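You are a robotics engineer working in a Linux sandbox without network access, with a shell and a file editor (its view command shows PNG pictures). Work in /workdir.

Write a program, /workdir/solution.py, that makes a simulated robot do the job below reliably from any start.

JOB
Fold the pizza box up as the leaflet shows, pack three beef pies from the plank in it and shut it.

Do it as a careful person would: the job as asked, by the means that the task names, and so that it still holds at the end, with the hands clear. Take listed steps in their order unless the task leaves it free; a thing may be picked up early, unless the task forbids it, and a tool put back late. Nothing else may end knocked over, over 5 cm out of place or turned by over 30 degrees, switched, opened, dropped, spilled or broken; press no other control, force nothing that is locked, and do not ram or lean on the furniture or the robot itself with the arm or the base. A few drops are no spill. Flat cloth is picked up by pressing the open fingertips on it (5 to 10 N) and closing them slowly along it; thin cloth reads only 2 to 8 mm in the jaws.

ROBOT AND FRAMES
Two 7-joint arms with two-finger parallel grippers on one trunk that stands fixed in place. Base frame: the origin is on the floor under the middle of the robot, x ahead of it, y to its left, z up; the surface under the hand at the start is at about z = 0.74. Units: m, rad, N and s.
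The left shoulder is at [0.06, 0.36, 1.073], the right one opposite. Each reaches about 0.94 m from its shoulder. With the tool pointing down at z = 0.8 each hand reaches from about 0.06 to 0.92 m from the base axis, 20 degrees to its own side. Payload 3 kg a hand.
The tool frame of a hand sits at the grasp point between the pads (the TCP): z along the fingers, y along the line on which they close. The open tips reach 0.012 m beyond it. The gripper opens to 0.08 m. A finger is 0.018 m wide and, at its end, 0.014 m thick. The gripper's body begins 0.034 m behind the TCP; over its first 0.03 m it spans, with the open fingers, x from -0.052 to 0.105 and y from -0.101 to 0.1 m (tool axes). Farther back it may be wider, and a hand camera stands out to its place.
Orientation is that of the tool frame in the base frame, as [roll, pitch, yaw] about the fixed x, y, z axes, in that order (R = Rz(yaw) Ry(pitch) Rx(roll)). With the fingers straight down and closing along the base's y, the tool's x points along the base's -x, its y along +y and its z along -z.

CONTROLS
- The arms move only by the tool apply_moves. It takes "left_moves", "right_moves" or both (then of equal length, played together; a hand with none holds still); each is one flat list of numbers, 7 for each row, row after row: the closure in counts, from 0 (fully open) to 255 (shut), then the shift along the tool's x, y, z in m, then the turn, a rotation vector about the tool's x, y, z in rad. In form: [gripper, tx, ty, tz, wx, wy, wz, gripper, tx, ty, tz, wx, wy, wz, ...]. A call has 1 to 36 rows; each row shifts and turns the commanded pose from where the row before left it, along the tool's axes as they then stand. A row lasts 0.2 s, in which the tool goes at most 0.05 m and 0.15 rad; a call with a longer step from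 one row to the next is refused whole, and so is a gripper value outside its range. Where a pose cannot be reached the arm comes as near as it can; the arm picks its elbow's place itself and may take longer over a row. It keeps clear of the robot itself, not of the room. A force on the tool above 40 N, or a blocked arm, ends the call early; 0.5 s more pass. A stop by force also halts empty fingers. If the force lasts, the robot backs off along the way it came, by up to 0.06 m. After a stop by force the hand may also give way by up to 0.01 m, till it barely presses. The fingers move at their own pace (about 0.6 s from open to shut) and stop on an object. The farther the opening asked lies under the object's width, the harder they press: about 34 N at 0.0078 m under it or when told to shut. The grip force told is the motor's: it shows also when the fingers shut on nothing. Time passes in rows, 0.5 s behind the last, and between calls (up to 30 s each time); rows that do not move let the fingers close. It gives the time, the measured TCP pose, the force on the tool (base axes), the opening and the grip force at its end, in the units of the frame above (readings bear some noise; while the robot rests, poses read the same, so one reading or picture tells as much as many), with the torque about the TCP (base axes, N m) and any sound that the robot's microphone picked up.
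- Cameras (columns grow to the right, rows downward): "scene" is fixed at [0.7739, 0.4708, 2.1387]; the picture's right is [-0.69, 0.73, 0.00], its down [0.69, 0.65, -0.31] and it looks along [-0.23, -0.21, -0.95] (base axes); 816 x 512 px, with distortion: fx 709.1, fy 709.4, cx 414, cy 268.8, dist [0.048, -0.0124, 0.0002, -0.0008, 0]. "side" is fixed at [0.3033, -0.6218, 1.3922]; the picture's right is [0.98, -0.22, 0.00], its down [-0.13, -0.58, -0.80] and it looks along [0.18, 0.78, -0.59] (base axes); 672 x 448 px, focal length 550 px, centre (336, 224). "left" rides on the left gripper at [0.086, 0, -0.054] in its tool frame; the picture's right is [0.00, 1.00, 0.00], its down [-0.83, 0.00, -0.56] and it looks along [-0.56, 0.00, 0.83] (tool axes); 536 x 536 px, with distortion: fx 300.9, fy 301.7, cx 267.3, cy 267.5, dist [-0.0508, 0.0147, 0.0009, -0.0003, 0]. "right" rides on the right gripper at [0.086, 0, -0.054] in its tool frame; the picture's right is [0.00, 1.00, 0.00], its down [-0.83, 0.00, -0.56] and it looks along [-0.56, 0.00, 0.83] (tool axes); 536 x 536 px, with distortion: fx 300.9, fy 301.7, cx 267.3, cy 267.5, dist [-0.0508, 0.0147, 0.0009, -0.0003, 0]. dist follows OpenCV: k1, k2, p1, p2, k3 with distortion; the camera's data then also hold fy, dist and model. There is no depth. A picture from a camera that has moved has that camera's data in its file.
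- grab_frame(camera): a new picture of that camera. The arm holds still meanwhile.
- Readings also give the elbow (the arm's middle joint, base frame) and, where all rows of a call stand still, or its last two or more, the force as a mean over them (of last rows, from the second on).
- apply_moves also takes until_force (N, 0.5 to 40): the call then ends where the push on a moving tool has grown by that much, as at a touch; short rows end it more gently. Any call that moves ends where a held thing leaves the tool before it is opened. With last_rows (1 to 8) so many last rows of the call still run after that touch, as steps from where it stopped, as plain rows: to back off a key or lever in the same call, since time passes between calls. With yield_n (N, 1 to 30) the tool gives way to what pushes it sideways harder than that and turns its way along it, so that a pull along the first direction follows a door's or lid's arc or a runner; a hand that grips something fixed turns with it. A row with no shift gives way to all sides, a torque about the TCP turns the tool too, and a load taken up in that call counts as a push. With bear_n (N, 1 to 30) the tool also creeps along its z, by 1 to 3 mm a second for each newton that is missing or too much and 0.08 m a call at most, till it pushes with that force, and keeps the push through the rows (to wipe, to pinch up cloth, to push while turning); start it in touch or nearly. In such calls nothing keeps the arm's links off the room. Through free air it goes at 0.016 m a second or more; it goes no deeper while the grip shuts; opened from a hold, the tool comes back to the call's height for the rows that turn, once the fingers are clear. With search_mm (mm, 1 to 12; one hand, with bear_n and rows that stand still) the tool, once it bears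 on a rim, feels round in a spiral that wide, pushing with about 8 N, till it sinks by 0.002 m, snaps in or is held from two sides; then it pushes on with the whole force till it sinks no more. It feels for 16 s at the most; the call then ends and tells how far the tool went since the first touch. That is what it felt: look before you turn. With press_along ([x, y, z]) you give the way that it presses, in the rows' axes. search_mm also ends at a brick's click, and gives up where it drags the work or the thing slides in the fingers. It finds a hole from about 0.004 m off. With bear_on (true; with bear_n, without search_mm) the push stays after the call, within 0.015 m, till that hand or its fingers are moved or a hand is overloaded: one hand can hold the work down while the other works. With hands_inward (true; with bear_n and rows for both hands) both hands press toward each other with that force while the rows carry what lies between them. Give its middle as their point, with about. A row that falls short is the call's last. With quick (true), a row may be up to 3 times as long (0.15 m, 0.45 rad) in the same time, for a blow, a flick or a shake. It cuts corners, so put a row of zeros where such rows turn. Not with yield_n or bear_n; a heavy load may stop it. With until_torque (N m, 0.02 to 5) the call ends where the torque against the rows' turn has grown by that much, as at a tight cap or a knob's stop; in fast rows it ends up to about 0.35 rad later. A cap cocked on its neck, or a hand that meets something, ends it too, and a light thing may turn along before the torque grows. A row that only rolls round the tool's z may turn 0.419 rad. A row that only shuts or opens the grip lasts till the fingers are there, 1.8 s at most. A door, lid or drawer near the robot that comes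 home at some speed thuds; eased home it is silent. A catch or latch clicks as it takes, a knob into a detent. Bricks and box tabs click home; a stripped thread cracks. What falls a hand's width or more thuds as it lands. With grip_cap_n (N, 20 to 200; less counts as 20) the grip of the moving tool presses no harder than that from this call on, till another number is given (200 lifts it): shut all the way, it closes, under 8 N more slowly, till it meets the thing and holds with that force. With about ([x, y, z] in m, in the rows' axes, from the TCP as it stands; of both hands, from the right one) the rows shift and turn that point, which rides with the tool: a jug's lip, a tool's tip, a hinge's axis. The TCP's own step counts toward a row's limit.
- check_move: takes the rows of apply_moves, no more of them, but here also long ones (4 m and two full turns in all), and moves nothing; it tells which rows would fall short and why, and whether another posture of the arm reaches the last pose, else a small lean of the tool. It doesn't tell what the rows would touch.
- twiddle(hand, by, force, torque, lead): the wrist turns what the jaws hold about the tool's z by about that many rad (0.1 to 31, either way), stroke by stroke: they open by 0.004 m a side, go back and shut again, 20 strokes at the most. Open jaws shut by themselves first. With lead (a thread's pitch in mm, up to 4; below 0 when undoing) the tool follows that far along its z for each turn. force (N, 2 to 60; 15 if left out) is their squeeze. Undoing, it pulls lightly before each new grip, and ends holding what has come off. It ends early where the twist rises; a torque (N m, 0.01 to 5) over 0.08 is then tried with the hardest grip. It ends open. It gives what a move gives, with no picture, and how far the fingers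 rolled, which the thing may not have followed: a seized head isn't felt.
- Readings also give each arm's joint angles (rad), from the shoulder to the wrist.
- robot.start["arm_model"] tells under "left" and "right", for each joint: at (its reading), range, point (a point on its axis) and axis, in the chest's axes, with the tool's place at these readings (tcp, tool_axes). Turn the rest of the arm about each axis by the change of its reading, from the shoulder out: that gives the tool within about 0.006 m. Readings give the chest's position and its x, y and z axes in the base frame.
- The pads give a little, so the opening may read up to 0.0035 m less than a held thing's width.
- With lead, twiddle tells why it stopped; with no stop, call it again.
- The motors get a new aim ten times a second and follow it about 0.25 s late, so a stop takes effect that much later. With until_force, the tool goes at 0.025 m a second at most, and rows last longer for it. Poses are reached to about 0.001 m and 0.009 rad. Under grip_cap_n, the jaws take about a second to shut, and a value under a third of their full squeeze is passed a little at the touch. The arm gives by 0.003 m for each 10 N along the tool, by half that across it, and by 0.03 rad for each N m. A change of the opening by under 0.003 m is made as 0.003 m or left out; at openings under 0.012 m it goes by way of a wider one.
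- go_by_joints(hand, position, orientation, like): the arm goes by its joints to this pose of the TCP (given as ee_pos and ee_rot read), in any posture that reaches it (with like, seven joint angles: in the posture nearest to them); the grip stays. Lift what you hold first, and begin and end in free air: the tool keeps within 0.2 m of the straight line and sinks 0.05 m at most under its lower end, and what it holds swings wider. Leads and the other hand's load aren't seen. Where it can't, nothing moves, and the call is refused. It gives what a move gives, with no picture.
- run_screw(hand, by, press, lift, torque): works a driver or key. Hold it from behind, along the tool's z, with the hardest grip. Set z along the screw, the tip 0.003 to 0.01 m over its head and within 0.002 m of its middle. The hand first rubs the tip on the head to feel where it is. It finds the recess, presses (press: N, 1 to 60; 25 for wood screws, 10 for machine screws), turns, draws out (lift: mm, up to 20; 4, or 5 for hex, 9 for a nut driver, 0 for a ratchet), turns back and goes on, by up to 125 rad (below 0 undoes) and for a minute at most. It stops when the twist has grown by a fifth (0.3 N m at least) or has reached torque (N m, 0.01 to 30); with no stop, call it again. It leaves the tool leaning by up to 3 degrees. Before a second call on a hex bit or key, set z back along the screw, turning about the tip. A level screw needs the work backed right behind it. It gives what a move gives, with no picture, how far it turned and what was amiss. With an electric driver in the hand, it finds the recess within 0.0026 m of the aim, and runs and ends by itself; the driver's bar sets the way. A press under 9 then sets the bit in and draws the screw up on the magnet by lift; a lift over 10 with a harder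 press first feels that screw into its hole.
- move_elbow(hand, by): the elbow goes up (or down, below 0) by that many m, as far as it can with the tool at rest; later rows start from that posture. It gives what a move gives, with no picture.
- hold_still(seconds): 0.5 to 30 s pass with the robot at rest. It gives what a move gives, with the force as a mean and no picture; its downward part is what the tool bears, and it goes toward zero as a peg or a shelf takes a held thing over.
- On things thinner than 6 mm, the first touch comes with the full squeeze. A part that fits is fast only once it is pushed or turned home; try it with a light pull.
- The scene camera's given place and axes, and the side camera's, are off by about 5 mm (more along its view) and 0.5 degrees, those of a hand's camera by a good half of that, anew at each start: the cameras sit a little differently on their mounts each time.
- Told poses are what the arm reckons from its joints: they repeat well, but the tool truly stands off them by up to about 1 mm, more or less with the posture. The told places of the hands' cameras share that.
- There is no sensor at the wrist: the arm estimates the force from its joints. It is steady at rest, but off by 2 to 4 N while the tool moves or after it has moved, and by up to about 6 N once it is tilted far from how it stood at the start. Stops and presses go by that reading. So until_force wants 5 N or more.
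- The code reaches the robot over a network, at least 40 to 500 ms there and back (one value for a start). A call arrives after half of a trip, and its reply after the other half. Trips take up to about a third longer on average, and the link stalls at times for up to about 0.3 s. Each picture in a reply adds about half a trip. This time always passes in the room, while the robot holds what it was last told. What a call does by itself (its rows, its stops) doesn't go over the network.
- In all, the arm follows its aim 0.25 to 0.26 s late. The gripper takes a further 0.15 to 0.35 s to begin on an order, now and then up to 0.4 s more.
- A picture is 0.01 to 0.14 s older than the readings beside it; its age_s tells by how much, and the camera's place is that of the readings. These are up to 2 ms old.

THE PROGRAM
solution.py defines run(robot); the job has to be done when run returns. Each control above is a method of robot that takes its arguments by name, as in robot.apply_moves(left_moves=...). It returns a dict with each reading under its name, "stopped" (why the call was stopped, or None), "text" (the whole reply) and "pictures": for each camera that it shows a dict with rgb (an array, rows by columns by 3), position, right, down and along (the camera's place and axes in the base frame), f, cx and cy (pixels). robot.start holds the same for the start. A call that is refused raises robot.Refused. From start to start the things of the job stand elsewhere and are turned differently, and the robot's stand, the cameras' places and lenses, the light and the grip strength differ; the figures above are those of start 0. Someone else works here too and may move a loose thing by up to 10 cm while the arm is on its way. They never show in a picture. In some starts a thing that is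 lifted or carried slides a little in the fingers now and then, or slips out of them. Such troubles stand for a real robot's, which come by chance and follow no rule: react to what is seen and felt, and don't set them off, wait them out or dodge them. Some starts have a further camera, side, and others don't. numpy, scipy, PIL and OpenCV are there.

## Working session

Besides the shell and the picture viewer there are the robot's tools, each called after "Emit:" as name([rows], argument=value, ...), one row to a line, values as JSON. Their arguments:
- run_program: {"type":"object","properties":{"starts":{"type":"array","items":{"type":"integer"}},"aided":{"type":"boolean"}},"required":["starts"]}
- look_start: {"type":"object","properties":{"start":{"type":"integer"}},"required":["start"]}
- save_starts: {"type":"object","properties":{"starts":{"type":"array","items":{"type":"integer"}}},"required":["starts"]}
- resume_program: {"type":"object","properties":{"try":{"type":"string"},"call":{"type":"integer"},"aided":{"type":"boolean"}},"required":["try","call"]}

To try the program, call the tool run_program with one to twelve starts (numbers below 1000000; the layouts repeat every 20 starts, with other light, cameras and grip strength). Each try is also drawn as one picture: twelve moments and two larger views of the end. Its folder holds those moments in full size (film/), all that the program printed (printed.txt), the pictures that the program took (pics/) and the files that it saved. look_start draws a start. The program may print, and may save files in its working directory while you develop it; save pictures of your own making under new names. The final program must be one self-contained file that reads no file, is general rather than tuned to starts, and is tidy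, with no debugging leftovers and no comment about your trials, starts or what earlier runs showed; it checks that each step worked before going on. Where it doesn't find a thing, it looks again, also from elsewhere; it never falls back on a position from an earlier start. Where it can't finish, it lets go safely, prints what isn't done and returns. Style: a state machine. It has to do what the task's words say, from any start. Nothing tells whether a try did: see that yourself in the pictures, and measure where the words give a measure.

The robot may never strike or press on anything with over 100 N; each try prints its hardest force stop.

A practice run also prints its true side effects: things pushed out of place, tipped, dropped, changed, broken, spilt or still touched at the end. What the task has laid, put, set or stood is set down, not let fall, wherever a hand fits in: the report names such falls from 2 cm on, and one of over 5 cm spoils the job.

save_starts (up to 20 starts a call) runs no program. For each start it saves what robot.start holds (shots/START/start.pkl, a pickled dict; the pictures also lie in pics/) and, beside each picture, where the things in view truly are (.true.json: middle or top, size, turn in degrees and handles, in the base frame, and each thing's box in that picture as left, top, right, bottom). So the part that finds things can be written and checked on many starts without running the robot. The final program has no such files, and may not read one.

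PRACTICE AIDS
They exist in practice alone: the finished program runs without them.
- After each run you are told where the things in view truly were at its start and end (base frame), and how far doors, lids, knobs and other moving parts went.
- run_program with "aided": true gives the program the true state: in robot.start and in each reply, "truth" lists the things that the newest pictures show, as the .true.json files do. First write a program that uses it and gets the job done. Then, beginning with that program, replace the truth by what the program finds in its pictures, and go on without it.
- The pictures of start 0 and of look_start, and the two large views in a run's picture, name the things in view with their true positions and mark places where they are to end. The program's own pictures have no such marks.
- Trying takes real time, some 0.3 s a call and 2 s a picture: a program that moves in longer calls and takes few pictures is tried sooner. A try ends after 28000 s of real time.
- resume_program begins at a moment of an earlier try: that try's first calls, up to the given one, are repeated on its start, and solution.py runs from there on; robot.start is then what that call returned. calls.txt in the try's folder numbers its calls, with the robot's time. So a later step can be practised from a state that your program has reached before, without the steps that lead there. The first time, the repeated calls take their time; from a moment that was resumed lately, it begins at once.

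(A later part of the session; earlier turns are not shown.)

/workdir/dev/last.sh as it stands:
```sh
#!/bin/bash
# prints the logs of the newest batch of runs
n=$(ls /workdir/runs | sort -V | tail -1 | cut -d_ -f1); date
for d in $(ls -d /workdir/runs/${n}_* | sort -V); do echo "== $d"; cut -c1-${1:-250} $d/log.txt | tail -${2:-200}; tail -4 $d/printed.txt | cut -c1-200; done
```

Emit:
run_program(starts=[13,33,53,73,93,113], aided=true)

```text
start 13: the program ran to its end; ended at 99 s after 41 calls; force stops 1, the hardest at 40 N; side effects: pz box lid is still touched; picture: runs/018_start13/film.png
truly, at the start (base frame, m): pizza box middle [0.462, -0.012, 0.741], turned -177.0 degrees; beef pie middle [0.536, 0.318, 0.766], turned -100.0 degrees; pizza box inside top [0.462, -0.014, 0.743], turned -177.0 degrees; beef pie middle [0.344, 0.354, 0.766], turned -20.0 degrees; beef pie middle [0.438, 0.324, 0.766], turned -60.0 degrees; plank middle [0.439, 0.33, 0.746], turned 80.0 degrees; pizza box right side middle [0.347, -0.018, 0.741], turned to 0.0 degrees (shut 90.0, open 0.0); pizza box back wall middle [0.468, -0.133, 0.741], turned to -0.0 degrees (shut 90.0, open 0.0); pizza box right back ear middle [0.353, -0.138, 0.741], turned to 0.0 degrees (shut 90.0, open 0.0); pizza box front wall middle [0.456, 0.108, 0.741], turned to -0.0 degrees (shut 90.0, open 0.0); pizza box right front ear middle [0.341, 0.104, 0.741], turned to -0.0 degrees (shut 90.0, open 0.0); pizza box left side middle [0.578, -0.007, 0.741], turned to 0.0 degrees (shut 90.0, open 0.0); pizza box wall top middle [0.455, 0.136, 0.741], turned to -0.0 degrees (shut 90.0, open 0.0); pizza box left back ear middle [0.584, -0.127, 0.741], turned to 0.0 degrees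 (shut 90.0, open 0.0); pizza box inner wall middle [0.453, 0.162, 0.741], turned to 0.0 degrees (shut 90.0, open 0.0); pizza box lid middle [0.474, -0.248, 0.741], turned to 0.0 degrees (shut 90.0, open 0.0)
truly, at the end (base frame, m): pizza box middle [0.42, -0.021, 0.742], turned -171.0 degrees; beef pie middle [0.536, 0.318, 0.766], turned -100.0 degrees; pizza box inside top [0.42, -0.022, 0.743], turned -171.0 degrees; beef pie middle [0.344, 0.354, 0.766], turned -20.0 degrees; beef pie middle [0.438, 0.324, 0.766], turned -60.0 degrees; pizza box lid middle [0.459, -0.254, 0.741], turned to 0.0 degrees (shut 90.0, open 0.0); pizza box back wall middle [0.44, -0.14, 0.742], turned to -0.0 degrees (shut 90.0, open 0.0); pizza box left lid wing middle [0.563, -0.24, 0.742], turned to 0.1 degrees (shut 90.0, open 0.0); pizza box left back ear middle [0.553, -0.121, 0.748], turned to 0.1 degrees (shut 90.0, open 0.0); pizza box right lid wing middle [0.355, -0.274, 0.742], turned to 0.1 degrees (shut 90.0, open 0.0); pizza box front wall middle [0.4, 0.098, 0.742], turned to 0.0 degrees (shut 90.0, open 0.0); pizza box wall top middle [0.396, 0.125, 0.742], turned to -0.0 degrees (shut 90.0, open 0.0); pizza box lid flap middle [0.477, -0.363, 0.742], turned to 0.0 degrees (shut 90.0, open 0.0); pizza box inner wall middle [0.391, 0.152, 0.742], turned to -0.0 degrees (shut 90.0, open 0.0); pizza box right back ear middle [0.326, -0.158, 0.742], turned to 0.1 degrees (shut 90.0, open 0.0); pizza box left front ear middle [0.513, 0.119, 0.748], turned to 0.0 degrees (shut 90.0, open 0.0)
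truly, parts that move: pizza box right side turns from 90 (shut) to 0 (open) degrees: 0 at the start, 0 to 0.1 on the way, 0.1 at the end; pizza box back wall turns from 90 (shut) to 0 (open) degrees: -0 at the start, -0.1 to 0.2 on the way, -0 at the end; pizza box right back ear turns from 90 (shut) to 0 (open) degrees: 0 at the start, 0 to 0.1 on the way, 0.1 at the end; pizza box front wall turns from 90 (shut) to 0 (open) degrees: -0 at the start, -0 to -0 on the way, 0 at the end; pizza box right front ear turns from 90 (shut) to 0 (open) degrees: -0 at the start, -0 to -0 on the way, -0 at the end; pizza box left side turns from 90 (shut) to 0 (open) degrees: 0 at the start, 0 to 14.5 on the way, 14.5 at the end; pizza box wall top turns from 90 (shut) to 0 (open) degrees: -0 at the start, -0 to -0 on the way, -0 at the end; pizza box left back ear turns from 90 (shut) to 0 (open) degrees: 0 at the start, 0 to 0.1 on the way, 0.1 at the end

start 33: the program ran to its end; ended at 143 s after 64 calls; force stops 1, the hardest at 40 N; side effects: pz box lid is still touched; picture: runs/018_start33/film.png
truly, at the start (base frame, m): pizza box middle [0.462, -0.012, 0.741], turned -177.0 degrees; beef pie middle [0.536, 0.319, 0.766], turned -100.0 degrees; pizza box inside top [0.462, -0.014, 0.743], turned -177.0 degrees; beef pie middle [0.343, 0.354, 0.766], turned -20.0 degrees; beef pie middle [0.438, 0.325, 0.766], turned -60.0 degrees; plank middle [0.439, 0.33, 0.746], turned 80.0 degrees; pizza box left side middle [0.578, -0.006, 0.741], turned to 0.0 degrees (shut 90.0, open 0.0); pizza box left back ear middle [0.584, -0.126, 0.741], turned to 0.0 degrees (shut 90.0, open 0.0); box leaflet middle [0.769, -0.042, 0.873], turned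 -85.0 degrees; pizza box back wall middle [0.468, -0.133, 0.741], turned to -0.0 degrees (shut 90.0, open 0.0); pizza box left front ear middle [0.571, 0.116, 0.741], turned to -0.0 degrees (shut 90.0, open 0.0); pizza box front wall middle [0.456, 0.108, 0.741], turned to -0.0 degrees (shut 90.0, open 0.0); pizza box wall top middle [0.455, 0.136, 0.741], turned to -0.0 degrees (shut 90.0, open 0.0); pizza box right side middle [0.347, -0.018, 0.741], turned to 0.0 degrees (shut 90.0, open 0.0); pizza box inner wall middle [0.453, 0.163, 0.741], turned to 0.0 degrees (shut 90.0, open 0.0); pizza box right back ear middle [0.353, -0.138, 0.741], turned to 0.0 degrees (shut 90.0, open 0.0)
truly, at the end (base frame, m): pizza box middle [0.46, -0.01, 0.741], turned -176.0 degrees; beef pie middle [0.536, 0.319, 0.766], turned -100.0 degrees; pizza box inside top [0.46, -0.012, 0.743], turned -176.0 degrees; beef pie middle [0.438, 0.325, 0.766], turned -60.0 degrees; pizza box lid middle [0.476, -0.246, 0.741], turned to 0.0 degrees (shut 90.0, open 0.0); pizza box back wall middle [0.468, -0.131, 0.741], turned to -0.0 degrees (shut 90.0, open 0.0); pizza box left lid wing middle [0.582, -0.242, 0.742], turned to 0.2 degrees (shut 90.0, open 0.0); pizza box right lid wing middle [0.371, -0.256, 0.742], turned to 0.3 degrees (shut 90.0, open 0.0); pizza box left side middle [0.575, -0.002, 0.742], turned to 0.5 degrees (shut 90.0, open 0.0); pizza box left front ear middle [0.567, 0.12, 0.742], turned to -0.0 degrees (shut 90.0, open 0.0); pizza box left back ear middle [0.583, -0.122, 0.742], turned to 0.8 degrees (shut 90.0, open 0.0); pizza box right back ear middle [0.353, -0.138, 0.742], turned to 1.0 degrees (shut 90.0, open 0.0); pizza box lid flap middle [0.484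, -0.357, 0.742], turned to 0.1 degrees (shut 90.0, open 0.0); pizza box front wall middle [0.452, 0.11, 0.742], turned to 0.1 degrees (shut 90.0, open 0.0); pizza box wall top middle [0.45, 0.138, 0.742], turned to -0.1 degrees (shut 90.0, open 0.0); pizza box inner wall middle [0.448, 0.164, 0.742], turned to -0.1 degrees (shut 90.0, open 0.0)
truly, parts that move: pizza box left side turns from 90 (shut) to 0 (open) degrees: 0 at the start, 0 to 0.5 on the way, 0.5 at the end; pizza box left back ear turns from 90 (shut) to 0 (open) degrees: 0 at the start, 0 to 0.8 on the way, 0.8 at the end; pizza box back wall turns from 90 (shut) to 0 (open) degrees: -0 at the start, -0.1 to 0.1 on the way, -0 at the end; pizza box left front ear turns from 90 (shut) to 0 (open) degrees: -0 at the start, -0 to -0 on the way, -0 at the end; pizza box front wall turns from 90 (shut) to 0 (open) degrees: -0 at the start, -0 to 0.1 on the way, 0.1 at the end; pizza box wall top turns from 90 (shut) to 0 (open) degrees: -0 at the start, -0.1 to -0 on the way, -0.1 at the end; pizza box right side turns from 90 (shut) to 0 (open) degrees: 0 at the start, 0 to 0.1 on the way, 0.1 at the end; pizza box inner wall turns from 90 (shut) to 0 (open) degrees: 0 at the start, -0.1 to 0 on the way, -0.1 at the end

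start 53: the program ran to its end; ended at 112 s after 65 calls; force stops 1, the hardest at 40 N; side effects: pz box lid is still touched; picture: runs/018_start53/film.png
truly, at the start (base frame, m): pizza box middle [0.462, -0.012, 0.741], turned -177.0 degrees; beef pie middle [0.536, 0.319, 0.766], turned -100.0 degrees; pizza box inside top [0.462, -0.014, 0.743], turned -177.0 degrees; beef pie middle [0.343, 0.354, 0.766], turned -20.0 degrees; beef pie middle [0.438, 0.325, 0.766], turned -60.0 degrees; pizza box back wall middle [0.468, -0.133, 0.741], turned to -0.0 degrees (shut 90.0, open 0.0); pizza box left back ear middle [0.584, -0.126, 0.741], turned to 0.0 degrees (shut 90.0, open 0.0); pizza box left side middle [0.578, -0.006, 0.741], turned to 0.0 degrees (shut 90.0, open 0.0); plank middle [0.439, 0.33, 0.746], turned 80.0 degrees; pizza box right back ear middle [0.353, -0.138, 0.741], turned to 0.0 degrees (shut 90.0, open 0.0); pizza box right side middle [0.347, -0.018, 0.741], turned to 0.0 degrees (shut 90.0, open 0.0); pizza box lid middle [0.474, -0.248, 0.741], turned to 0.0 degrees (shut 90.0, open 0.0); pizza box front wall middle [0.456, 0.108, 0.741], turned to -0.0 degrees (shut 90.0, open 0.0); pizza box left lid wing middle [0.58, -0.246, 0.741], turned to 0.0 degrees (shut 90.0, open 0.0); box leaflet middle [0.769, -0.042, 0.873], turned -85.0 degrees; pizza box left front ear middle [0.571, 0.116, 0.741], turned to -0.0 degrees (shut 90.0, open 0.0)
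truly, at the end (base frame, m): pizza box middle [0.46, -0.01, 0.741], turned -176.0 degrees; beef pie middle [0.536, 0.319, 0.766], turned -100.0 degrees; pizza box inside top [0.46, -0.011, 0.743], turned -176.0 degrees; beef pie middle [0.343, 0.354, 0.766], turned -20.0 degrees; beef pie middle [0.438, 0.325, 0.766], turned -60.0 degrees; pizza box lid middle [0.475, -0.245, 0.741], turned to -0.0 degrees (shut 90.0, open 0.0); pizza box back wall middle [0.467, -0.13, 0.741], turned to -0.0 degrees (shut 90.0, open 0.0); pizza box left lid wing middle [0.58, -0.242, 0.742], turned to 0.1 degrees (shut 90.0, open 0.0); pizza box right lid wing middle [0.369, -0.255, 0.742], turned to 0.1 degrees (shut 90.0, open 0.0); pizza box left back ear middle [0.583, -0.123, 0.742], turned to 0.1 degrees (shut 90.0, open 0.0); pizza box right back ear middle [0.352, -0.137, 0.742], turned to 0.2 degrees (shut 90.0, open 0.0); pizza box front wall middle [0.453, 0.111, 0.742], turned to 0.0 degrees (shut 90.0, open 0.0); pizza box lid flap middle [0.481, -0.356, 0.742], turned to 0.0 degrees (shut 90.0, open 0.0); pizza box wall top middle [0.451, 0.138, 0.742], turned to -0.0 degrees (shut 90.0, open 0.0); pizza box inner wall middle [0.449, 0.165, 0.742], turned to -0.0 degrees (shut 90.0, open 0.0); pizza box left front ear middle [0.568, 0.12, 0.742], turned to 0.0 degrees (shut 90.0, open 0.0)
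truly, parts that move: pizza box back wall turns from 90 (shut) to 0 (open) degrees: -0 at the start, -0.1 to 0.1 on the way, -0 at the end; pizza box left back ear turns from 90 (shut) to 0 (open) degrees: 0 at the start, 0 to 0.1 on the way, 0.1 at the end; pizza box left side turns from 90 (shut) to 0 (open) degrees: 0 at the start, 0 to 0.1 on the way, 0 at the end; pizza box right back ear turns from 90 (shut) to 0 (open) degrees: 0 at the start, 0 to 0.2 on the way, 0.2 at the end; pizza box right side turns from 90 (shut) to 0 (open) degrees: 0 at the start, 0 to 0.1 on the way, 0.1 at the end; pizza box lid turns from 90 (shut) to 0 (open) degrees: 0 at the start, -0.1 to 0.1 on the way, -0 at the end; pizza box front wall turns from 90 (shut) to 0 (open) degrees: -0 at the start, -0 to -0 on the way, 0 at the end; pizza box left lid wing turns from 90 (shut) to 0 (open) degrees: 0 at the start, 0 to 0.1 on the way, 0.1 at the end

start 73: the program ran to its end; ended at 117 s after 61 calls; force stops 0; side effects: pz box lid is still touched; picture: runs/018_start73/film.png
truly, at the start (base frame, m): pizza box middle [0.462, -0.012, 0.741], turned -177.0 degrees; beef pie middle [0.536, 0.318, 0.766], turned -100.0 degrees; pizza box inside top [0.462, -0.014, 0.743], turned -177.0 degrees; beef pie middle [0.344, 0.354, 0.766], turned -20.0 degrees; beef pie middle [0.438, 0.324, 0.766], turned -60.0 degrees; box leaflet middle [0.769, -0.043, 0.873], turned -85.0 degrees; pizza box left side middle [0.578, -0.007, 0.741], turned to 0.0 degrees (shut 90.0, open 0.0); pizza box left back ear middle [0.584, -0.127, 0.741], turned to 0.0 degrees (shut 90.0, open 0.0); pizza box left front ear middle [0.571, 0.116, 0.741], turned to -0.0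 degrees (shut 90.0, open 0.0); pizza box back wall middle [0.468, -0.133, 0.741], turned to -0.0 degrees (shut 90.0, open 0.0); pizza box front wall middle [0.456, 0.108, 0.741], turned to -0.0 degrees (shut 90.0, open 0.0); pizza box left lid wing middle [0.58, -0.246, 0.741], turned to 0.0 degrees (shut 90.0, open 0.0); plank middle [0.439, 0.33, 0.746], turned 80.0 degrees; pizza box wall top middle [0.455, 0.136, 0.741], turned to -0.0 degrees (shut 90.0, open 0.0); pizza box inner wall middle [0.453, 0.162, 0.741], turned to 0.0 degrees (shut 90.0, open 0.0); pizza box lid middle [0.474, -0.248, 0.741], turned to 0.0 degrees (shut 90.0, open 0.0)
truly, at the end (base frame, m): pizza box middle [0.457, -0.011, 0.742], turned -175.0 degrees; beef pie middle [0.536, 0.318, 0.766], turned -100.0 degrees; pizza box inside top [0.457, -0.012, 0.743], turned -175.0 degrees; beef pie middle [0.344, 0.354, 0.766], turned -20.0 degrees; beef pie middle [0.438, 0.324, 0.766], turned -60.0 degrees; pizza box lid middle [0.477, -0.246, 0.741], turned to 0.0 degrees (shut 90.0, open 0.0); pizza box back wall middle [0.467, -0.131, 0.742], turned to -0.0 degrees (shut 90.0, open 0.0); pizza box left lid wing middle [0.582, -0.24, 0.742], turned to 0.2 degrees (shut 90.0, open 0.0); pizza box right lid wing middle [0.372, -0.258, 0.742], turned to 0.3 degrees (shut 90.0, open 0.0); pizza box left side middle [0.572, -0.001, 0.742], turned to -0.0 degrees (shut 90.0, open 0.0); pizza box left front ear middle [0.562, 0.121, 0.742], turned to 0.0 degrees (shut 90.0, open 0.0); pizza box left back ear middle [0.582, -0.121, 0.742], turned to 1.2 degrees (shut 90.0, open 0.0); pizza box right back ear middle [0.352, -0.14, 0.742], turned to 1.2 degrees (shut 90.0, open 0.0); pizza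 box lid flap middle [0.486, -0.357, 0.742], turned to 0.1 degrees (shut 90.0, open 0.0); pizza box front wall middle [0.447, 0.11, 0.742], turned to -0.0 degrees (shut 90.0, open 0.0); pizza box wall top middle [0.445, 0.137, 0.742], turned to -0.0 degrees (shut 90.0, open 0.0)
truly, parts that move: pizza box left side turns from 90 (shut) to 0 (open) degrees: 0 at the start, -0.1 to 0.1 on the way, -0 at the end; pizza box left back ear turns from 90 (shut) to 0 (open) degrees: 0 at the start, 0 to 1.2 on the way, 1.2 at the end; pizza box left front ear turns from 90 (shut) to 0 (open) degrees: -0 at the start, -0.1 to -0 on the way, 0 at the end; pizza box back wall turns from 90 (shut) to 0 (open) degrees: -0 at the start, -0.2 to 0.1 on the way, -0 at the end; pizza box front wall turns from 90 (shut) to 0 (open) degrees: -0 at the start, -0.1 to -0 on the way, -0 at the end; pizza box left lid wing turns from 90 (shut) to 0 (open) degrees: 0 at the start, 0 to 0.2 on the way, 0.2 at the end; pizza box wall top turns from 90 (shut) to 0 (open) degrees: -0 at the start, -0 to -0 on the way, -0 at the end; pizza box inner wall turns from 90 (shut) to 0 (open) degrees: 0 at the start, 0 to 0 on the way, -0 at the end

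start 93: the program ran to its end; ended at 47 s after 28 calls; force stops 0; side effects: pz box is still touched; picture: runs/018_start93/film.png
truly, at the start (base frame, m): pizza box middle [0.462, -0.012, 0.741], turned -177.0 degrees; beef pie middle [0.536, 0.319, 0.766], turned -100.0 degrees; pizza box inside top [0.462, -0.014, 0.743], turned -177.0 degrees; beef pie middle [0.343, 0.354, 0.766], turned -20.0 degrees; beef pie middle [0.438, 0.325, 0.766], turned -60.0 degrees; pizza box left side middle [0.578, -0.006, 0.741], turned to 0.0 degrees (shut 90.0, open 0.0); pizza box front wall middle [0.456, 0.108, 0.741], turned to -0.0 degrees (shut 90.0, open 0.0); plank middle [0.439, 0.33, 0.746], turned 80.0 degrees; pizza box wall top middle [0.455, 0.136, 0.741], turned to -0.0 degrees (shut 90.0, open 0.0); pizza box left front ear middle [0.571, 0.116, 0.741], turned to -0.0 degrees (shut 90.0, open 0.0); pizza box right side middle [0.347, -0.018, 0.741], turned to 0.0 degrees (shut 90.0, open 0.0); pizza box back wall middle [0.468, -0.133, 0.741], turned to -0.0 degrees (shut 90.0, open 0.0); pizza box inner wall middle [0.453, 0.163, 0.741], turned to 0.0 degrees (shut 90.0, open 0.0); pizza box right front ear middle [0.341, 0.104, 0.741], turned to -0.0 degrees (shut 90.0, open 0.0); pizza box left back ear middle [0.584, -0.126, 0.741], turned to 0.0 degrees (shut 90.0, open 0.0); box leaflet middle [0.769, -0.042, 0.873], turned -85.0 degrees
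truly, at the end (base frame, m): pizza box middle [0.464, -0.011, 0.741], turned -177.0 degrees; beef pie middle [0.536, 0.319, 0.766], turned -100.0 degrees; pizza box inside top [0.464, -0.013, 0.743], turned -177.0 degrees; beef pie middle [0.343, 0.354, 0.766], turned -20.0 degrees; beef pie middle [0.438, 0.325, 0.766], turned -60.0 degrees; pizza box back wall middle [0.47, -0.132, 0.741], turned to 0.2 degrees (shut 90.0, open 0.0); pizza box inner wall middle [0.456, 0.142, 0.793], turned to 3.1 degrees (shut 90.0, open 0.0); pizza box wall top middle [0.457, 0.127, 0.771], turned to 19.0 degrees (shut 90.0, open 0.0); pizza box right side middle [0.348, -0.017, 0.742], turned to 0.1 degrees (shut 90.0, open 0.0); pizza box left side middle [0.579, -0.006, 0.742], turned to 0.1 degrees (shut 90.0, open 0.0); pizza box right back ear middle [0.355, -0.137, 0.742], turned to 0.2 degrees (shut 90.0, open 0.0); pizza box left back ear middle [0.585, -0.126, 0.742], turned to 0.1 degrees (shut 90.0, open 0.0); pizza box front wall middle [0.458, 0.105, 0.755], turned to 34.0 degrees (shut 90.0, open 0.0); pizza box lid middle [0.476, -0.247, 0.742], turned to -0.2 degrees (shut 90.0, open 0.0); pizza box right front ear middle [0.342, 0.105, 0.742], turned to -0.0 degrees (shut 90.0, open 0.0); pizza box left front ear middle [0.573, 0.117, 0.742], turned to -0.0 degrees (shut 90.0, open 0.0)
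truly, parts that move: pizza box left side turns from 90 (shut) to 0 (open) degrees: 0 at the start, 0 to 0.1 on the way, 0.1 at the end; pizza box front wall turns from 90 (shut) to 0 (open) degrees: -0 at the start, -0 to 73.7 on the way, 34 at the end; pizza box wall top turns from 90 (shut) to 0 (open) degrees: -0 at the start, -0.3 to 34.3 on the way, 19 at the end; pizza box left front ear turns from 90 (shut) to 0 (open) degrees: -0 at the start, -0 to -0 on the way, -0 at the end; pizza box right side turns from 90 (shut) to 0 (open) degrees: 0 at the start, 0 to 0.1 on the way, 0.1 at the end; pizza box back wall turns from 90 (shut) to 0 (open) degrees: -0 at the start, -0 to 0.2 on the way, 0.2 at the end; pizza box inner wall turns from 90 (shut) to 0 (open) degrees: 0 at the start, 0 to 8.8 on the way, 3.1 at the end; pizza box right front ear turns from 90 (shut) to 0 (open) degrees: -0 at the start, -0 to -0 on the way, -0 at the end

start 113: the program ran to its end; ended at 58 s after 30 calls; force stops 1, the hardest at 40 N; side effects: pz box is still touched; pz box right side is still touched; picture: runs/018_start113/film.png
truly, at the start (base frame, m): pizza box middle [0.462, -0.012, 0.741], turned -177.0 degrees; beef pie middle [0.536, 0.318, 0.766], turned -100.0 degrees; pizza box inside top [0.462, -0.014, 0.743], turned -177.0 degrees; beef pie middle [0.344, 0.354, 0.766], turned -20.0 degrees; beef pie middle [0.438, 0.324, 0.766], turned -60.0 degrees; plank middle [0.439, 0.33, 0.746], turned 80.0 degrees; pizza box right side middle [0.347, -0.018, 0.741], turned to 0.0 degrees (shut 90.0, open 0.0); pizza box back wall middle [0.468, -0.133, 0.741], turned to -0.0 degrees (shut 90.0, open 0.0); pizza box right back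 ear middle [0.353, -0.138, 0.741], turned to 0.0 degrees (shut 90.0, open 0.0); pizza box inner wall middle [0.453, 0.162, 0.741], turned to 0.0 degrees (shut 90.0, open 0.0); pizza box front wall middle [0.456, 0.108, 0.741], turned to -0.0 degrees (shut 90.0, open 0.0); pizza box right front ear middle [0.341, 0.104, 0.741], turned to -0.0 degrees (shut 90.0, open 0.0); pizza box wall top middle [0.455, 0.136, 0.741], turned to -0.0 degrees (shut 90.0, open 0.0); pizza box left side middle [0.578, -0.007, 0.741], turned to 0.0 degrees (shut 90.0, open 0.0); pizza box left back ear middle [0.584, -0.127, 0.741], turned to 0.0 degrees (shut 90.0, open 0.0); pizza box lid middle [0.474, -0.248, 0.741], turned to 0.0 degrees (shut 90.0, open 0.0)
truly, at the end (base frame, m): pizza box middle [0.464, -0.012, 0.741], turned -177.0 degrees; beef pie middle [0.536, 0.318, 0.766], turned -100.0 degrees; pizza box inside top [0.464, -0.013, 0.743], turned -177.0 degrees; beef pie middle [0.344, 0.354, 0.766], turned -20.0 degrees; beef pie middle [0.438, 0.324, 0.766], turned -60.0 degrees; pizza box right side middle [0.348, -0.018, 0.741], turned to 0.0 degrees (shut 90.0, open 0.0); pizza box right back ear middle [0.355, -0.138, 0.742], turned to 0.7 degrees (shut 90.0, open 0.0); pizza box back wall middle [0.47, -0.132, 0.741], turned to 0.0 degrees (shut 90.0, open 0.0); pizza box front wall middle [0.458, 0.109, 0.742], turned to 0.0 degrees (shut 90.0, open 0.0); pizza box wall top middle [0.456, 0.136, 0.742], turned to -0.0 degrees (shut 90.0, open 0.0); pizza box inner wall middle [0.455, 0.163, 0.742], turned to -0.0 degrees (shut 90.0, open 0.0); pizza box right front ear middle [0.344, 0.074, 0.771], turned to 92.4 degrees (shut 90.0, open 0.0); pizza box right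 lid wing middle [0.37, -0.256, 0.742], turned to 0.0 degrees (shut 90.0, open 0.0); pizza box left side middle [0.579, -0.006, 0.742], turned to 0.1 degrees (shut 90.0, open 0.0); pizza box left back ear middle [0.585, -0.126, 0.742], turned to 0.1 degrees (shut 90.0, open 0.0); pizza box lid middle [0.476, -0.248, 0.741], turned to -0.0 degrees (shut 90.0, open 0.0)
truly, parts that move: pizza box right side turns from 90 (shut) to 0 (open) degrees: 0 at the start, 0 to 0 on the way, 0 at the end; pizza box back wall turns from 90 (shut) to 0 (open) degrees: -0 at the start, -0 to 0.1 on the way, 0 at the end; pizza box right back ear turns from 90 (shut) to 0 (open) degrees: 0 at the start, 0 to 0.7 on the way, 0.7 at the end; pizza box inner wall turns from 90 (shut) to 0 (open) degrees: 0 at the start, 0 to 0 on the way, -0 at the end; pizza box front wall turns from 90 (shut) to 0 (open) degrees: -0 at the start, -0 to -0 on the way, 0 at the end; pizza box right front ear turns from 90 (shut) to 0 (open) degrees: -0 at the start, -0 to 170.9 on the way, 92.4 at the end; pizza box wall top turns from 90 (shut) to 0 (open) degrees: -0 at the start, -0 to -0 on the way, -0 at the end; pizza box left side turns from 90 (shut) to 0 (open) degrees: 0 at the start, 0 to 0.1 on the way, 0.1 at the end
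```

```bash
cd /workdir; bash dev/last.sh
```

```text
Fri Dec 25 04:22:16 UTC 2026
== /workdir/runs/018_start13
variant 0
      T [0.462, -0.012, 0.741] -177.0 0 {}
hold([0.462, -0.012, 0.741], -177.0, 0){} r t=6.4 p [  0.4 -69.1  15.7] e [ 0.4  0.9 -3.3] F [-5.4 -6.3 27.2] w 0.0799 
lift left side n 10.0 z0 0.0 [51.6  0.9] [-3. -1.  1.] [43.8  2.4] [ 9.  1. -0.] -> [28.9 31.5] [-3. -1. -1.] 12.1 rest 12.1
STOP stopped in row 2 (right hand): the force on the tool passed its limit at 40 N (the readings are from after the stop); the commanded pose is now the measured one
hold([0.461, -0.011, 0.742], -176.0, 0){} r t=23.3 p [  -0.1 -200.    16.1] e [0. 0. 0.] F [-0.8  0.1  0.4] w 0.0799 S stops so far: 1, the hardest at 40 N
over 110([0.456, -0.012, 0.741], -175.0, 0){'left side': 12.9} l t=29.0 p [92.6  0.5 46.7] e [-0.1  0.7 -0.5] F [-2.3 -0.6 -0.6] w 0.0  stops so far: 1, the hardest at 40 N
  rest ([0.456, -0.012, 0.742], -175.0, 0){'left side': 12.9}
over 110([0.451, -0.012, 0.742], -175.0, 0){'left side': 13.4} l t=35.7 p [92.3 -0.  46.7] e [-0.4  0.4 -0.5] F [-1.3 -2.1  0.2] w 0.0  stops so far: 1, the hardest at 40 N
  waited([0.451, -0.012, 0.742], -175.0, 0){'left side': 13.4} l t=44.3 p [92.4  0.2 46.9] e [-0.4  0.6 -0.3] F [-1.7 -1.9  0.2] w 0.0  stops so far: 1, the hardest at 40 N
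  rest ([0.451, -0.013, 0.741], -175.0, 0){'left side': 13.4}
over 135([0.445, -0.014, 0.742], -174.0, 0){'left side': 13.9} l t=51.7 p [78.9  0.1 37.8] e [-0.7  0.6 -0.8] F [-3.  -3.1 -1.9] w 0.0  stops so far: 1, the hardest at 40 N
  rest ([0.445, -0.014, 0.742], -174.0, 0){'left side': 13.9}
over 155([0.439, -0.015, 0.741], -173.0, 0){'left side': 14.1} l t=60.2 p [71.6 -0.1 27.6] e [-1.1  0.7 -0.7] F [-3.5 -1.9  1.1] w 0.0  stops so far: 1, the hardest at 40 N
  rest ([0.439, -0.015, 0.741], -173.0, 0){'left side': 14.1}
over 170([0.432, -0.017, 0.742], -172.0, 0){'left side': 14.5} l t=69.3 p [68.7 -0.5 18.4] e [-1.3  0.3 -0.9] F [-2.2 -3.8  1.4] w 0.0  stops so far: 1, the hardest at 40 N
  rest ([0.432, -0.017, 0.742], -172.0, 0){'left side': 14.5}
over 178([0.425, -0.019, 0.741], -171.0, 0){'left side': 14.5} l t=78.9 p [68.4 -0.9 15.1] e [-1.1  0.2  0.8] F [-3.1  0.   3.9] w 0.0  stops so far: 1, the hardest at 40 N
  rest ([0.425, -0.019, 0.742], -171.0, 0){'left side': 14.5}
over 178([0.42, -0.021, 0.741], -171.0, 0){'left side': 14.5} l t=88.6 p [69.9 -1.2 15.1] e [0.5 0.1 0.8] F [-0.9 -2.4  1.7] w 0.0  stops so far: 1, the hardest at 40 N
  waited([0.42, -0.021, 0.741], -171.0, 0){'left side': 14.5} l t=94.2 p [69.8 -1.1 15.1] e [0.4 0.2 0.8] F [-0.8 -2.4  2.3] w 0.0  stops so far: 1, the hardest at 40 N
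  rest ([0.42, -0.021, 0.742], -171.0, 0){'left side': 14.5}
      T [0.42, -0.021, 0.742] -171.0 0 {}
      T [0.42, -0.021, 0.742] -171.0 0 {}
== /workdir/runs/018_start33
variant 1
      T [0.462, -0.012, 0.741] -177.0 0 {}
hold([0.462, -0.012, 0.741], -177.0, 0){} r t=11.4 p [20.3  0.7 15.4] e [ 0.3  0.7 -3.6] F [-9.1 -6.8 28.4] w 0.0801 
   resync left [ -0.7 113.8  41. ] 0.004 ['left hand out of reach, approached as far as the arm can: row 5 (row 5: the arm would meet the other arm; short by 0.009 m and 0.0 rad)']
   resync left [-25.4 114.  122.1] 0.002 ['left hand out of reach, approached as far as the arm can: row 1 (row 1: the arm would meet the other arm; short by 0.033 m and 0.0 rad)']
lift right side n 12.7 z0 126.1 [ 50.8 129.1] [0. 1. 1.] [ 50.8 129.1] [0. 1. 1.] -> [ 50.8 129.1] [0. 1. 1.] 0.0 rest 0.0
   resync left [-13.4  51.3 -30.7] 0.002 ['left hand out of reach, approached as far as the arm can: row 3 (row 3: the arm would meet the other arm; short by 0.027 m and 0.0 rad)']
lift right side n 16.0 z0 126.1 [64.9 96.3] [-1.  1.  3.] [63.4 97. ] [-0. -0.  1.] -> [62.4 97.3] [-1. -0.  2.] 0.0 rest 0.0
   resync left [-25.1  32.1 -39.8] 0.004 ['left hand out of reach, approached as far as the arm can: row 1 (row 1: the arm would meet the other arm; short by 0.009 m and 0.0 rad)']
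lift right side n 17.5 z0 126.1 [76.6 87.2] [-0.  1.  1.] [74.9 87.3] [-1.  1.  0.] -> [74.2 87.6] [-1.  1.  0.] 0.0 rest 0.0
([0.463, -0.011, 0.741], -177.0, 0){} r t=45.5 p [19.9  0.7 15.2] e [ 0.9  1.  -3.8] F [-6.3 -5.9 27.5] w 0.0801 
STOP stopped in row 4 (right hand): the force on the tool passed its limit at 40 N (the readings are from after the stop); the commanded pose is now the measured one
hold([0.463, -0.011, 0.741], -177.0, 0){} r t=61.1 p [-18.8   0.3  16.2] e [0. 0. 0.] F [ 0.6 -0.3 -0.7] w 0.0801 S the left forearm leant on something, up to 6 N stops so far: 1, the hardest at 40 N
STOP stopped in row 1 (left hand): the arm was blocked (forearm on something outside); the commanded pose is now the measured one
STOP stopped in row 1 (left hand): the arm was blocked (forearm on something outside); the commanded pose is now the measured one
lift left side n 13.1 z0 5.6 [45.3 16.7] [ 0. -1.  3.] [31.8 16.3] [2. 1. 2.] -> [ 1.7 42. ] [2. 0. 1.] 0.1 rest 0.1
lift left side n 14.3 z0 5.6 [51.8  6.4] [-1. -1.  3.] [39.3  6. ] [ 2. -1.  1.] -> [37.5  6.1] [ 1. -0.  1.] 0.1 rest 0.1
lift left side n 17.0 z0 5.6 [52.6  6.6] [0. 0. 3.] [39.1  6.7] [0. 0. 0.] -> [36.9  7.1] [ 0. -0.  2.] 0.1 rest 0.1
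([0.463, -0.011, 0.741], -177.0, 0){} r t=119.5 p [-19.5   1.   16.1] e [ 0.1  0.9 -0.1] F [ 0.2 -0.5 -0.9] w 0.0801  hardest press of base, trunk or arm so far: 34 N stops so far: 3, the hardest at 40 N
STOP stopped in row 4 (left hand): the arm was blocked (upper arm on something outside); the commanded pose is now the measured one
hold([0.463, -0.011, 0.742], -177.0, 0){} r t=130.0 p [   0.3 -200.4   15.2] e [ 0.3 -0.4 -3.8] F [-9.7 -4.7 27. ] w 0.0801  hardest press of base, trunk or arm so far: 35 N stops so far: 4, the hardest at 40 N
over 178([0.459, -0.01, 0.741], -176.0, 0){'left side': 0.5} l t=137.5 p [64.1 -0.1 15.4] e [-0.4 -0.2  1.1] F [ 0.7 -1.2  4.6] w 0.0  hardest press of base, trunk or arm so far: 35 N stops so far: 4, the hardest at 40 N
  rest ([0.459, -0.01, 0.742], -176.0, 0){'left back ear': 0.8, 'right back ear': 1.0}
STOP stopped in row 5 (left hand): the arm was blocked (forearm on something outside); the commanded pose is now the measured one
      T [0.46, -0.01, 0.741] -176.0 0 {'left back ear': 0.8, 'right back ear': 1.0}
      T [0.46, -0.01, 0.741] -176.0 0 {'left back ear': 0.8, 'right back ear': 1.0}
== /workdir/runs/018_start53
variant 2
      T [0.462, -0.012, 0.741] -177.0 0 {}
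hold([0.463, -0.012, 0.741], -177.0, 0){} r t=11.3 p [ 36.3 -19.9  15.2] e [ 1.3  0.1 -3.8] F [-6.6 -7.3 26.9] w 0.0799 
   resync left [-0.2 86.  33. ] 0.002 ['left hand out of reach, approached as far as the arm can: row 5 (row 5: the arm would meet the other arm; short by 0.012 m and 0.0 rad)']
   resync left [-25.9  85.3 114.2] 0.004 ['left hand out of reach, approached as far as the arm can: row 1 (row 1: the arm would meet the other arm; short by 0.034 m and 0.0 rad)']
lift right side n 14.9 z0 117.4 [ 51.  120.4] [2. 1. 1.] [ 51.  120.4] [2. 1. 1.] -> [ 51.  120.4] [2. 1. 1.] 0.1 rest 0.1
   resync left [ -9.1  25.  -33.8] 0.005 ['left hand out of reach, approached as far as the arm can: row 3 (row 3: the arm would meet the other arm; short by 0.03 m and 0.0 rad)']
lift right side n 19.0 z0 117.4 [60.6 84.5] [ 0.  0. -1.] [60.7 84.6] [-0.  1. -1.] -> [60.7 84.6] [-0.  1. -1.] 0.1 rest 0.1
   resync left [-20.3  12.  -40.8] 0.004 ['left hand out of reach, approached as far as the arm can: row 2 (row 2: the arm would meet the other arm; short by 0.024 m and 0.0 rad)']
lift right side n 21.4 z0 117.4 [71.8 77.5] [-0.  1.  0.] [70.1 77.1] [-1.  1.  0.] -> [70.2 77.1] [-1.  1.  0.] 0.1 rest 0.1
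([0.463, -0.011, 0.741], -177.0, 0){} r t=42.3 p [ 35.4 -19.9  15.3] e [ 1.8  0.6 -3.7] F [-5.3 -5.6 28.3] w 0.0799 
hold([0.464, -0.011, 0.741], -177.0, 0){} r t=58.0 p [-33.7 -20.5  15.2] e [ 0.7  0.6 -2.8] F [-4.6 -7.8 25.6] w 0.0799 
   resync left [23.6  0.  79.5] 0.004 ['left hand out of reach, approached as far as the arm can: row 1 (row 1: the arm would meet the other arm; short by 0.028 m and 0.0 rad)', 'the left forearm leant on something, up to 5 N']
lift left side n 17.7 z0 68.8 [ 69.6 141.2] [ 1.  2. -1.] [ 52.2 141.2] [ 2. -0. -0.] -> [  8.9 171.9] [1. 1. 1.] 0.1 rest 0.1
lift left side n 20.2 z0 68.8 [52.5 69.8] [1. 2. 1.] [46.1 71.9] [-0.  2. -1.] -> [45.5 72.5] [-1.  2.  0.] 0.1 rest 0.1
lift left side n 22.9 z0 68.8 [51.5 69.7] [2. 1. 1.] [44.2 71.2] [ 0.  1. -1.] -> [44.3 71.3] [ 0.  1. -1.] 0.1 rest 0.1
([0.463, -0.007, 0.741], -177.0, 0){} r t=90.6 p [-34.3 -20.9  15.2] e [ 0.2  4.7 -2.8] F [-6.2 -0.8 28.5] w 0.0799 
STOP stopped in row 3 (right hand): the force on the tool passed its limit at 40 N (the readings are from after the stop); the commanded pose is now the measured one
hold([0.462, -0.009, 0.742], -177.0, 0){} r t=98.7 p [  -0.6 -200.6   15.9] e [0. 0. 0.] F [-0.2 -0.6  3.5] w 0.0799 S stops so far: 1, the hardest at 40 N
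   (unseen) left side
over 160([0.46, -0.01, 0.742], -177.0, 0){'left side': 0.0} l t=106.9 p [66.7  0.1 26.2] e [0.2 0.  0.9] F [-0.2  2.6  2. ] w 0.0  stops so far: 1, the hardest at 40 N
  rest ([0.46, -0.01, 0.742], -177.0, 0){}
      T [0.46, -0.01, 0.742] -176.0 0 {}
      T [0.46, -0.01, 0.742] -176.0 0 {}
== /workdir/runs/018_start73
variant 3
      T [0.462, -0.012, 0.741] -177.0 0 {}
hold([0.463, -0.012, 0.741], -177.0, 0){} r t=11.6 p [20.   0.3 15.3] e [ 0.   0.3 -3.7] F [-6.8 -3.2 28. ] w 0.08 
   resync left [ -0.9 109.7  38.9] 0.004 ['left hand out of reach, approached as far as the arm can: row 5 (row 5: the arm would meet the other arm; short by 0.005 m and 0.0 rad)']
   resync left [-26.1 109.3 120. ] 0.004 ['left hand out of reach, approached as far as the arm can: row 1 (row 1: the arm would meet the other arm; short by 0.031 m and 0.0 rad)']
lift right side n 21.5 z0 122.6 [ 50.6 125.6] [-1. -1. -1.] [ 50.  125.9] [-1. -1. -0.] -> [ 49.3 125.9] [-1. -1. -0.] 0.0 rest 0.0
   resync left [-12.7  48.  -28.8] 0.002 ['left hand out of reach, approached as far as the arm can: row 3 (row 3: the arm would meet the other arm; short by 0.025 m and 0.0 rad)']
lift right side n 24.1 z0 122.6 [64.2 94.7] [-1. -0. -1.] [64.2 94.7] [-1. -0. -1.] -> [64.2 94.7] [-1. -0. -1.] 0.0 rest 0.0
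   resync left [-24.3  27.8 -39.1] 0.006 ['left hand out of reach, approached as far as the arm can: row 1 (row 1: the arm would meet the other arm; short by 0.006 m and 0.0 rad)']
lift right side n 24.3 z0 122.6 [75.8 84.4] [ 1. -1.  0.] [75.3 84.3] [ 0. -1.  0.] -> [74.1 84.7] [ 0. -1.  1.] 0.0 rest 0.0
([0.464, -0.011, 0.741], -177.0, 0){} r t=46.0 p [19.3  0.6 15.4] e [ 1.   1.  -3.6] F [-3.5 -3.3 26.2] w 0.08 
hold([0.463, -0.011, 0.741], -177.0, 0){} r t=62.1 p [-19.7   0.4  15.6] e [ 0.3  0.4 -3.4] F [-7.1 -5.2 27. ] w 0.08 
STOP stopped in row 8 (right hand): the arm was blocked (hand on the other arm); the commanded pose is now the measured one
STOP stopped in row 2 (left hand): the arm was blocked (arm near the other arm); the commanded pose is now the measured one
lift left side n 22.1 z0 39.2 [59.1 83.7] [ 1. -1. -0.] [39.3 83.4] [ 1. -1.  0.] -> [-23.1 114.7] [ 1. -0. -0.] 0.1 rest 0.1
lift left side n 23.3 z0 39.2 [52.2 39.7] [ 0. -1. -0.] [31.8 40.1] [ 1. -1. -0.] -> [30.7 40.5] [ 1. -1. -0.] 0.1 rest 0.1
lift left side n 26.1 z0 39.2 [52.1 40.1] [ 1. -2. -1.] [35.6 40.2] [ 1. -2. -1.] -> [34.6 40.1] [ 1. -2. -1.] 0.1 rest 0.1
([0.464, -0.011, 0.741], -177.0, 0){} r t=94.8 p [-20.9  -0.6  16.1] e [ 0.6  0.3 -2.9] F [ 1.3 -0.3 -1.1] w 0.08  stops so far: 2
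STOP stopped in row 4 (left hand): the arm was blocked (upper arm on something outside); the commanded pose is now the measured one
hold([0.464, -0.011, 0.742], -177.0, 0){} r t=105.1 p [  -0.3 -199.1   15.4] e [-0.3  0.9 -3.6] F [-6.4 -4.8 27.5] w 0.08  hardest press of base, trunk or arm so far: 37 N stops so far: 3
over 140([0.456, -0.01, 0.742], -175.0, 0){'left side': -0.1} l t=112.0 p [72.5  0.8 36.9] e [-0.1  0.6  0.6] F [ 1.   0.2 -0.3] w 0.0  hardest press of base, trunk or arm so far: 37 N stops so far: 3
  rest ([0.456, -0.01, 0.742], -175.0, 0){'left back ear': 1.2, 'right back ear': 1.2}
STOP stopped in row 4 (left hand): the arm was blocked (upper arm on something outside); the commanded pose is now the measured one
      T [0.457, -0.011, 0.742] -175.0 0 {'left back ear': 1.2, 'right back ear': 1.2}
      T [0.457, -0.011, 0.742] -175.0 0 {'left back ear': 1.2, 'right back ear': 1.2}
== /workdir/runs/018_start93
variant 4
      T [0.462, -0.012, 0.741] -177.0 0 {}
hold([0.463, -0.012, 0.741], -177.0, 0){} r t=6.4 p [ -0.1 -59.4  14.8] e [-0.1  0.6 -4.2] F [-6.8 -5.4 27.5] w 0.0801 
lift front wall n 8.5 z0 0.1 [103.3   0.6] [1. 0. 0.] [101.4   0.5] [-1.  8. -1.] -> [86.2 50.7] [1. 0. 0.] 0.2 rest 0.2
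lift front wall n 10.3 z0 0.1 [103.5   1. ] [-0.  0.  0.] [101.3   0.1] [ 2. 11.  1.] -> [86.6 50. ] [0. 0. 0.] 0.3 rest 0.3
lift front wall n 12.1 z0 0.1 [103.4   0.9] [0. 0. 1.] [101.4  -0.1] [-1. 14.  2.] -> [85.  50.3] [ 0. -0.  0.] 0.6 rest 0.6
([0.464, -0.012, 0.741], -177.0, 0){}
over 60([0.464, -0.012, 0.741], -177.0, 0){'front wall': 0.2} l t=35.5 p [  0.1 154.3  79.3] e [ 0.1 -0.3 -0.1] F [-1.   2.5 -0.7] w 0.0 
  rest ([0.464, -0.012, 0.741], -177.0, 0){'wall top': 10.9}
over 90([0.464, -0.012, 0.741], -177.0, 0){'front wall': 73.7} l t=42.5 p [ -0.3 105.1  93.4] e [-0.3  0.1 -0.1] F [ 0.4  2.8 -0.1] w 0.0 
  rest ([0.464, -0.011, 0.741], -177.0, 0){'inner wall': 3.1, 'wall top': 19.0, 'front wall': 34.0}
      T [0.464, -0.011, 0.741] -177.0 0 {'inner wall': 3.1, 'wall top': 19.0, 'front wall': 34.0}
      T [0.464, -0.011, 0.741] -177.0 0 {'inner wall': 3.1, 'wall top': 19.0, 'front wall': 34.0}
== /workdir/runs/018_start113
variant 5
      T [0.462, -0.012, 0.741] -177.0 0 {}
hold([0.463, -0.012, 0.741], -177.0, 0){} r t=7.1 p [-59.7 -59.7  15.8] e [ 0.3  0.3 -3.2] F [-5.6 -5.5 26.9] w 0.08 
lift right front ear n 5.2 z0 0.3 [62.7  1.2] [ 1. -1.  1.] [60.3  0.8] [3. 6. 1.] -> [45.7 38.7] [ 0.  0. -0.] 3.8 rest 3.8
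lift right front ear n 8.7 z0 0.3 [63.3  1.6] [1. 1. 2.] [59.5  0.9] [2. 8. 1.] -> [45.5 39. ] [ 1.  2. -1.] 41.4 rest 15.8
([0.463, -0.012, 0.741], -177.0, 0){'right front ear': 15.8}
over 90([0.463, -0.012, 0.741], -177.0, 0){'right front ear': 91.5} l t=30.0 p [-115.1  102.1   53.1] e [-0.1  0.4 -0.4] F [0.3 1.3 0.8] w 0.0 
  rest ([0.463, -0.012, 0.741], -177.0, 0){'right front ear': 44.5}
over 130([0.463, -0.012, 0.741], -177.0, 0){'right front ear': 132.6} l t=36.7 p [-115.2   76.7   43.5] e [-0.2  0.6 -0.3] F [1.4 2.3 1.4] w 0.0 
  rest ([0.463, -0.012, 0.741], -177.0, 0){'right front ear': 66.9}
over 160([0.463, -0.012, 0.741], -177.0, 0){'right front ear': 163.3} l t=43.9 p [-116.    64.8   26.5] e [-1.   0.4 -0.2] F [0.7 2.1 2.3] w 0.0 
  rest ([0.463, -0.012, 0.741], -177.0, 0){'right front ear': 83.9}
STOP stopped in row 15 (left hand): the force on the tool passed its limit at 40 N (the readings are from after the stop); the commanded pose is now the measured one
over 178([0.463, -0.012, 0.741], -177.0, 0){'right front ear': 170.9} l t=52.2 p [-115.2   62.2   21.8] e [0. 0. 0.] F [-0.6  1.9  1.4] w 0.0001 S stops so far: 1, the hardest at 40 N
  rest ([0.464, -0.012, 0.741], -177.0, 0){'right front ear': 92.4}
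      T [0.464, -0.012, 0.741] -177.0 0 {'right front ear': 92.4}
      T [0.464, -0.012, 0.741] -177.0 0 {'right front ear': 92.4}
```

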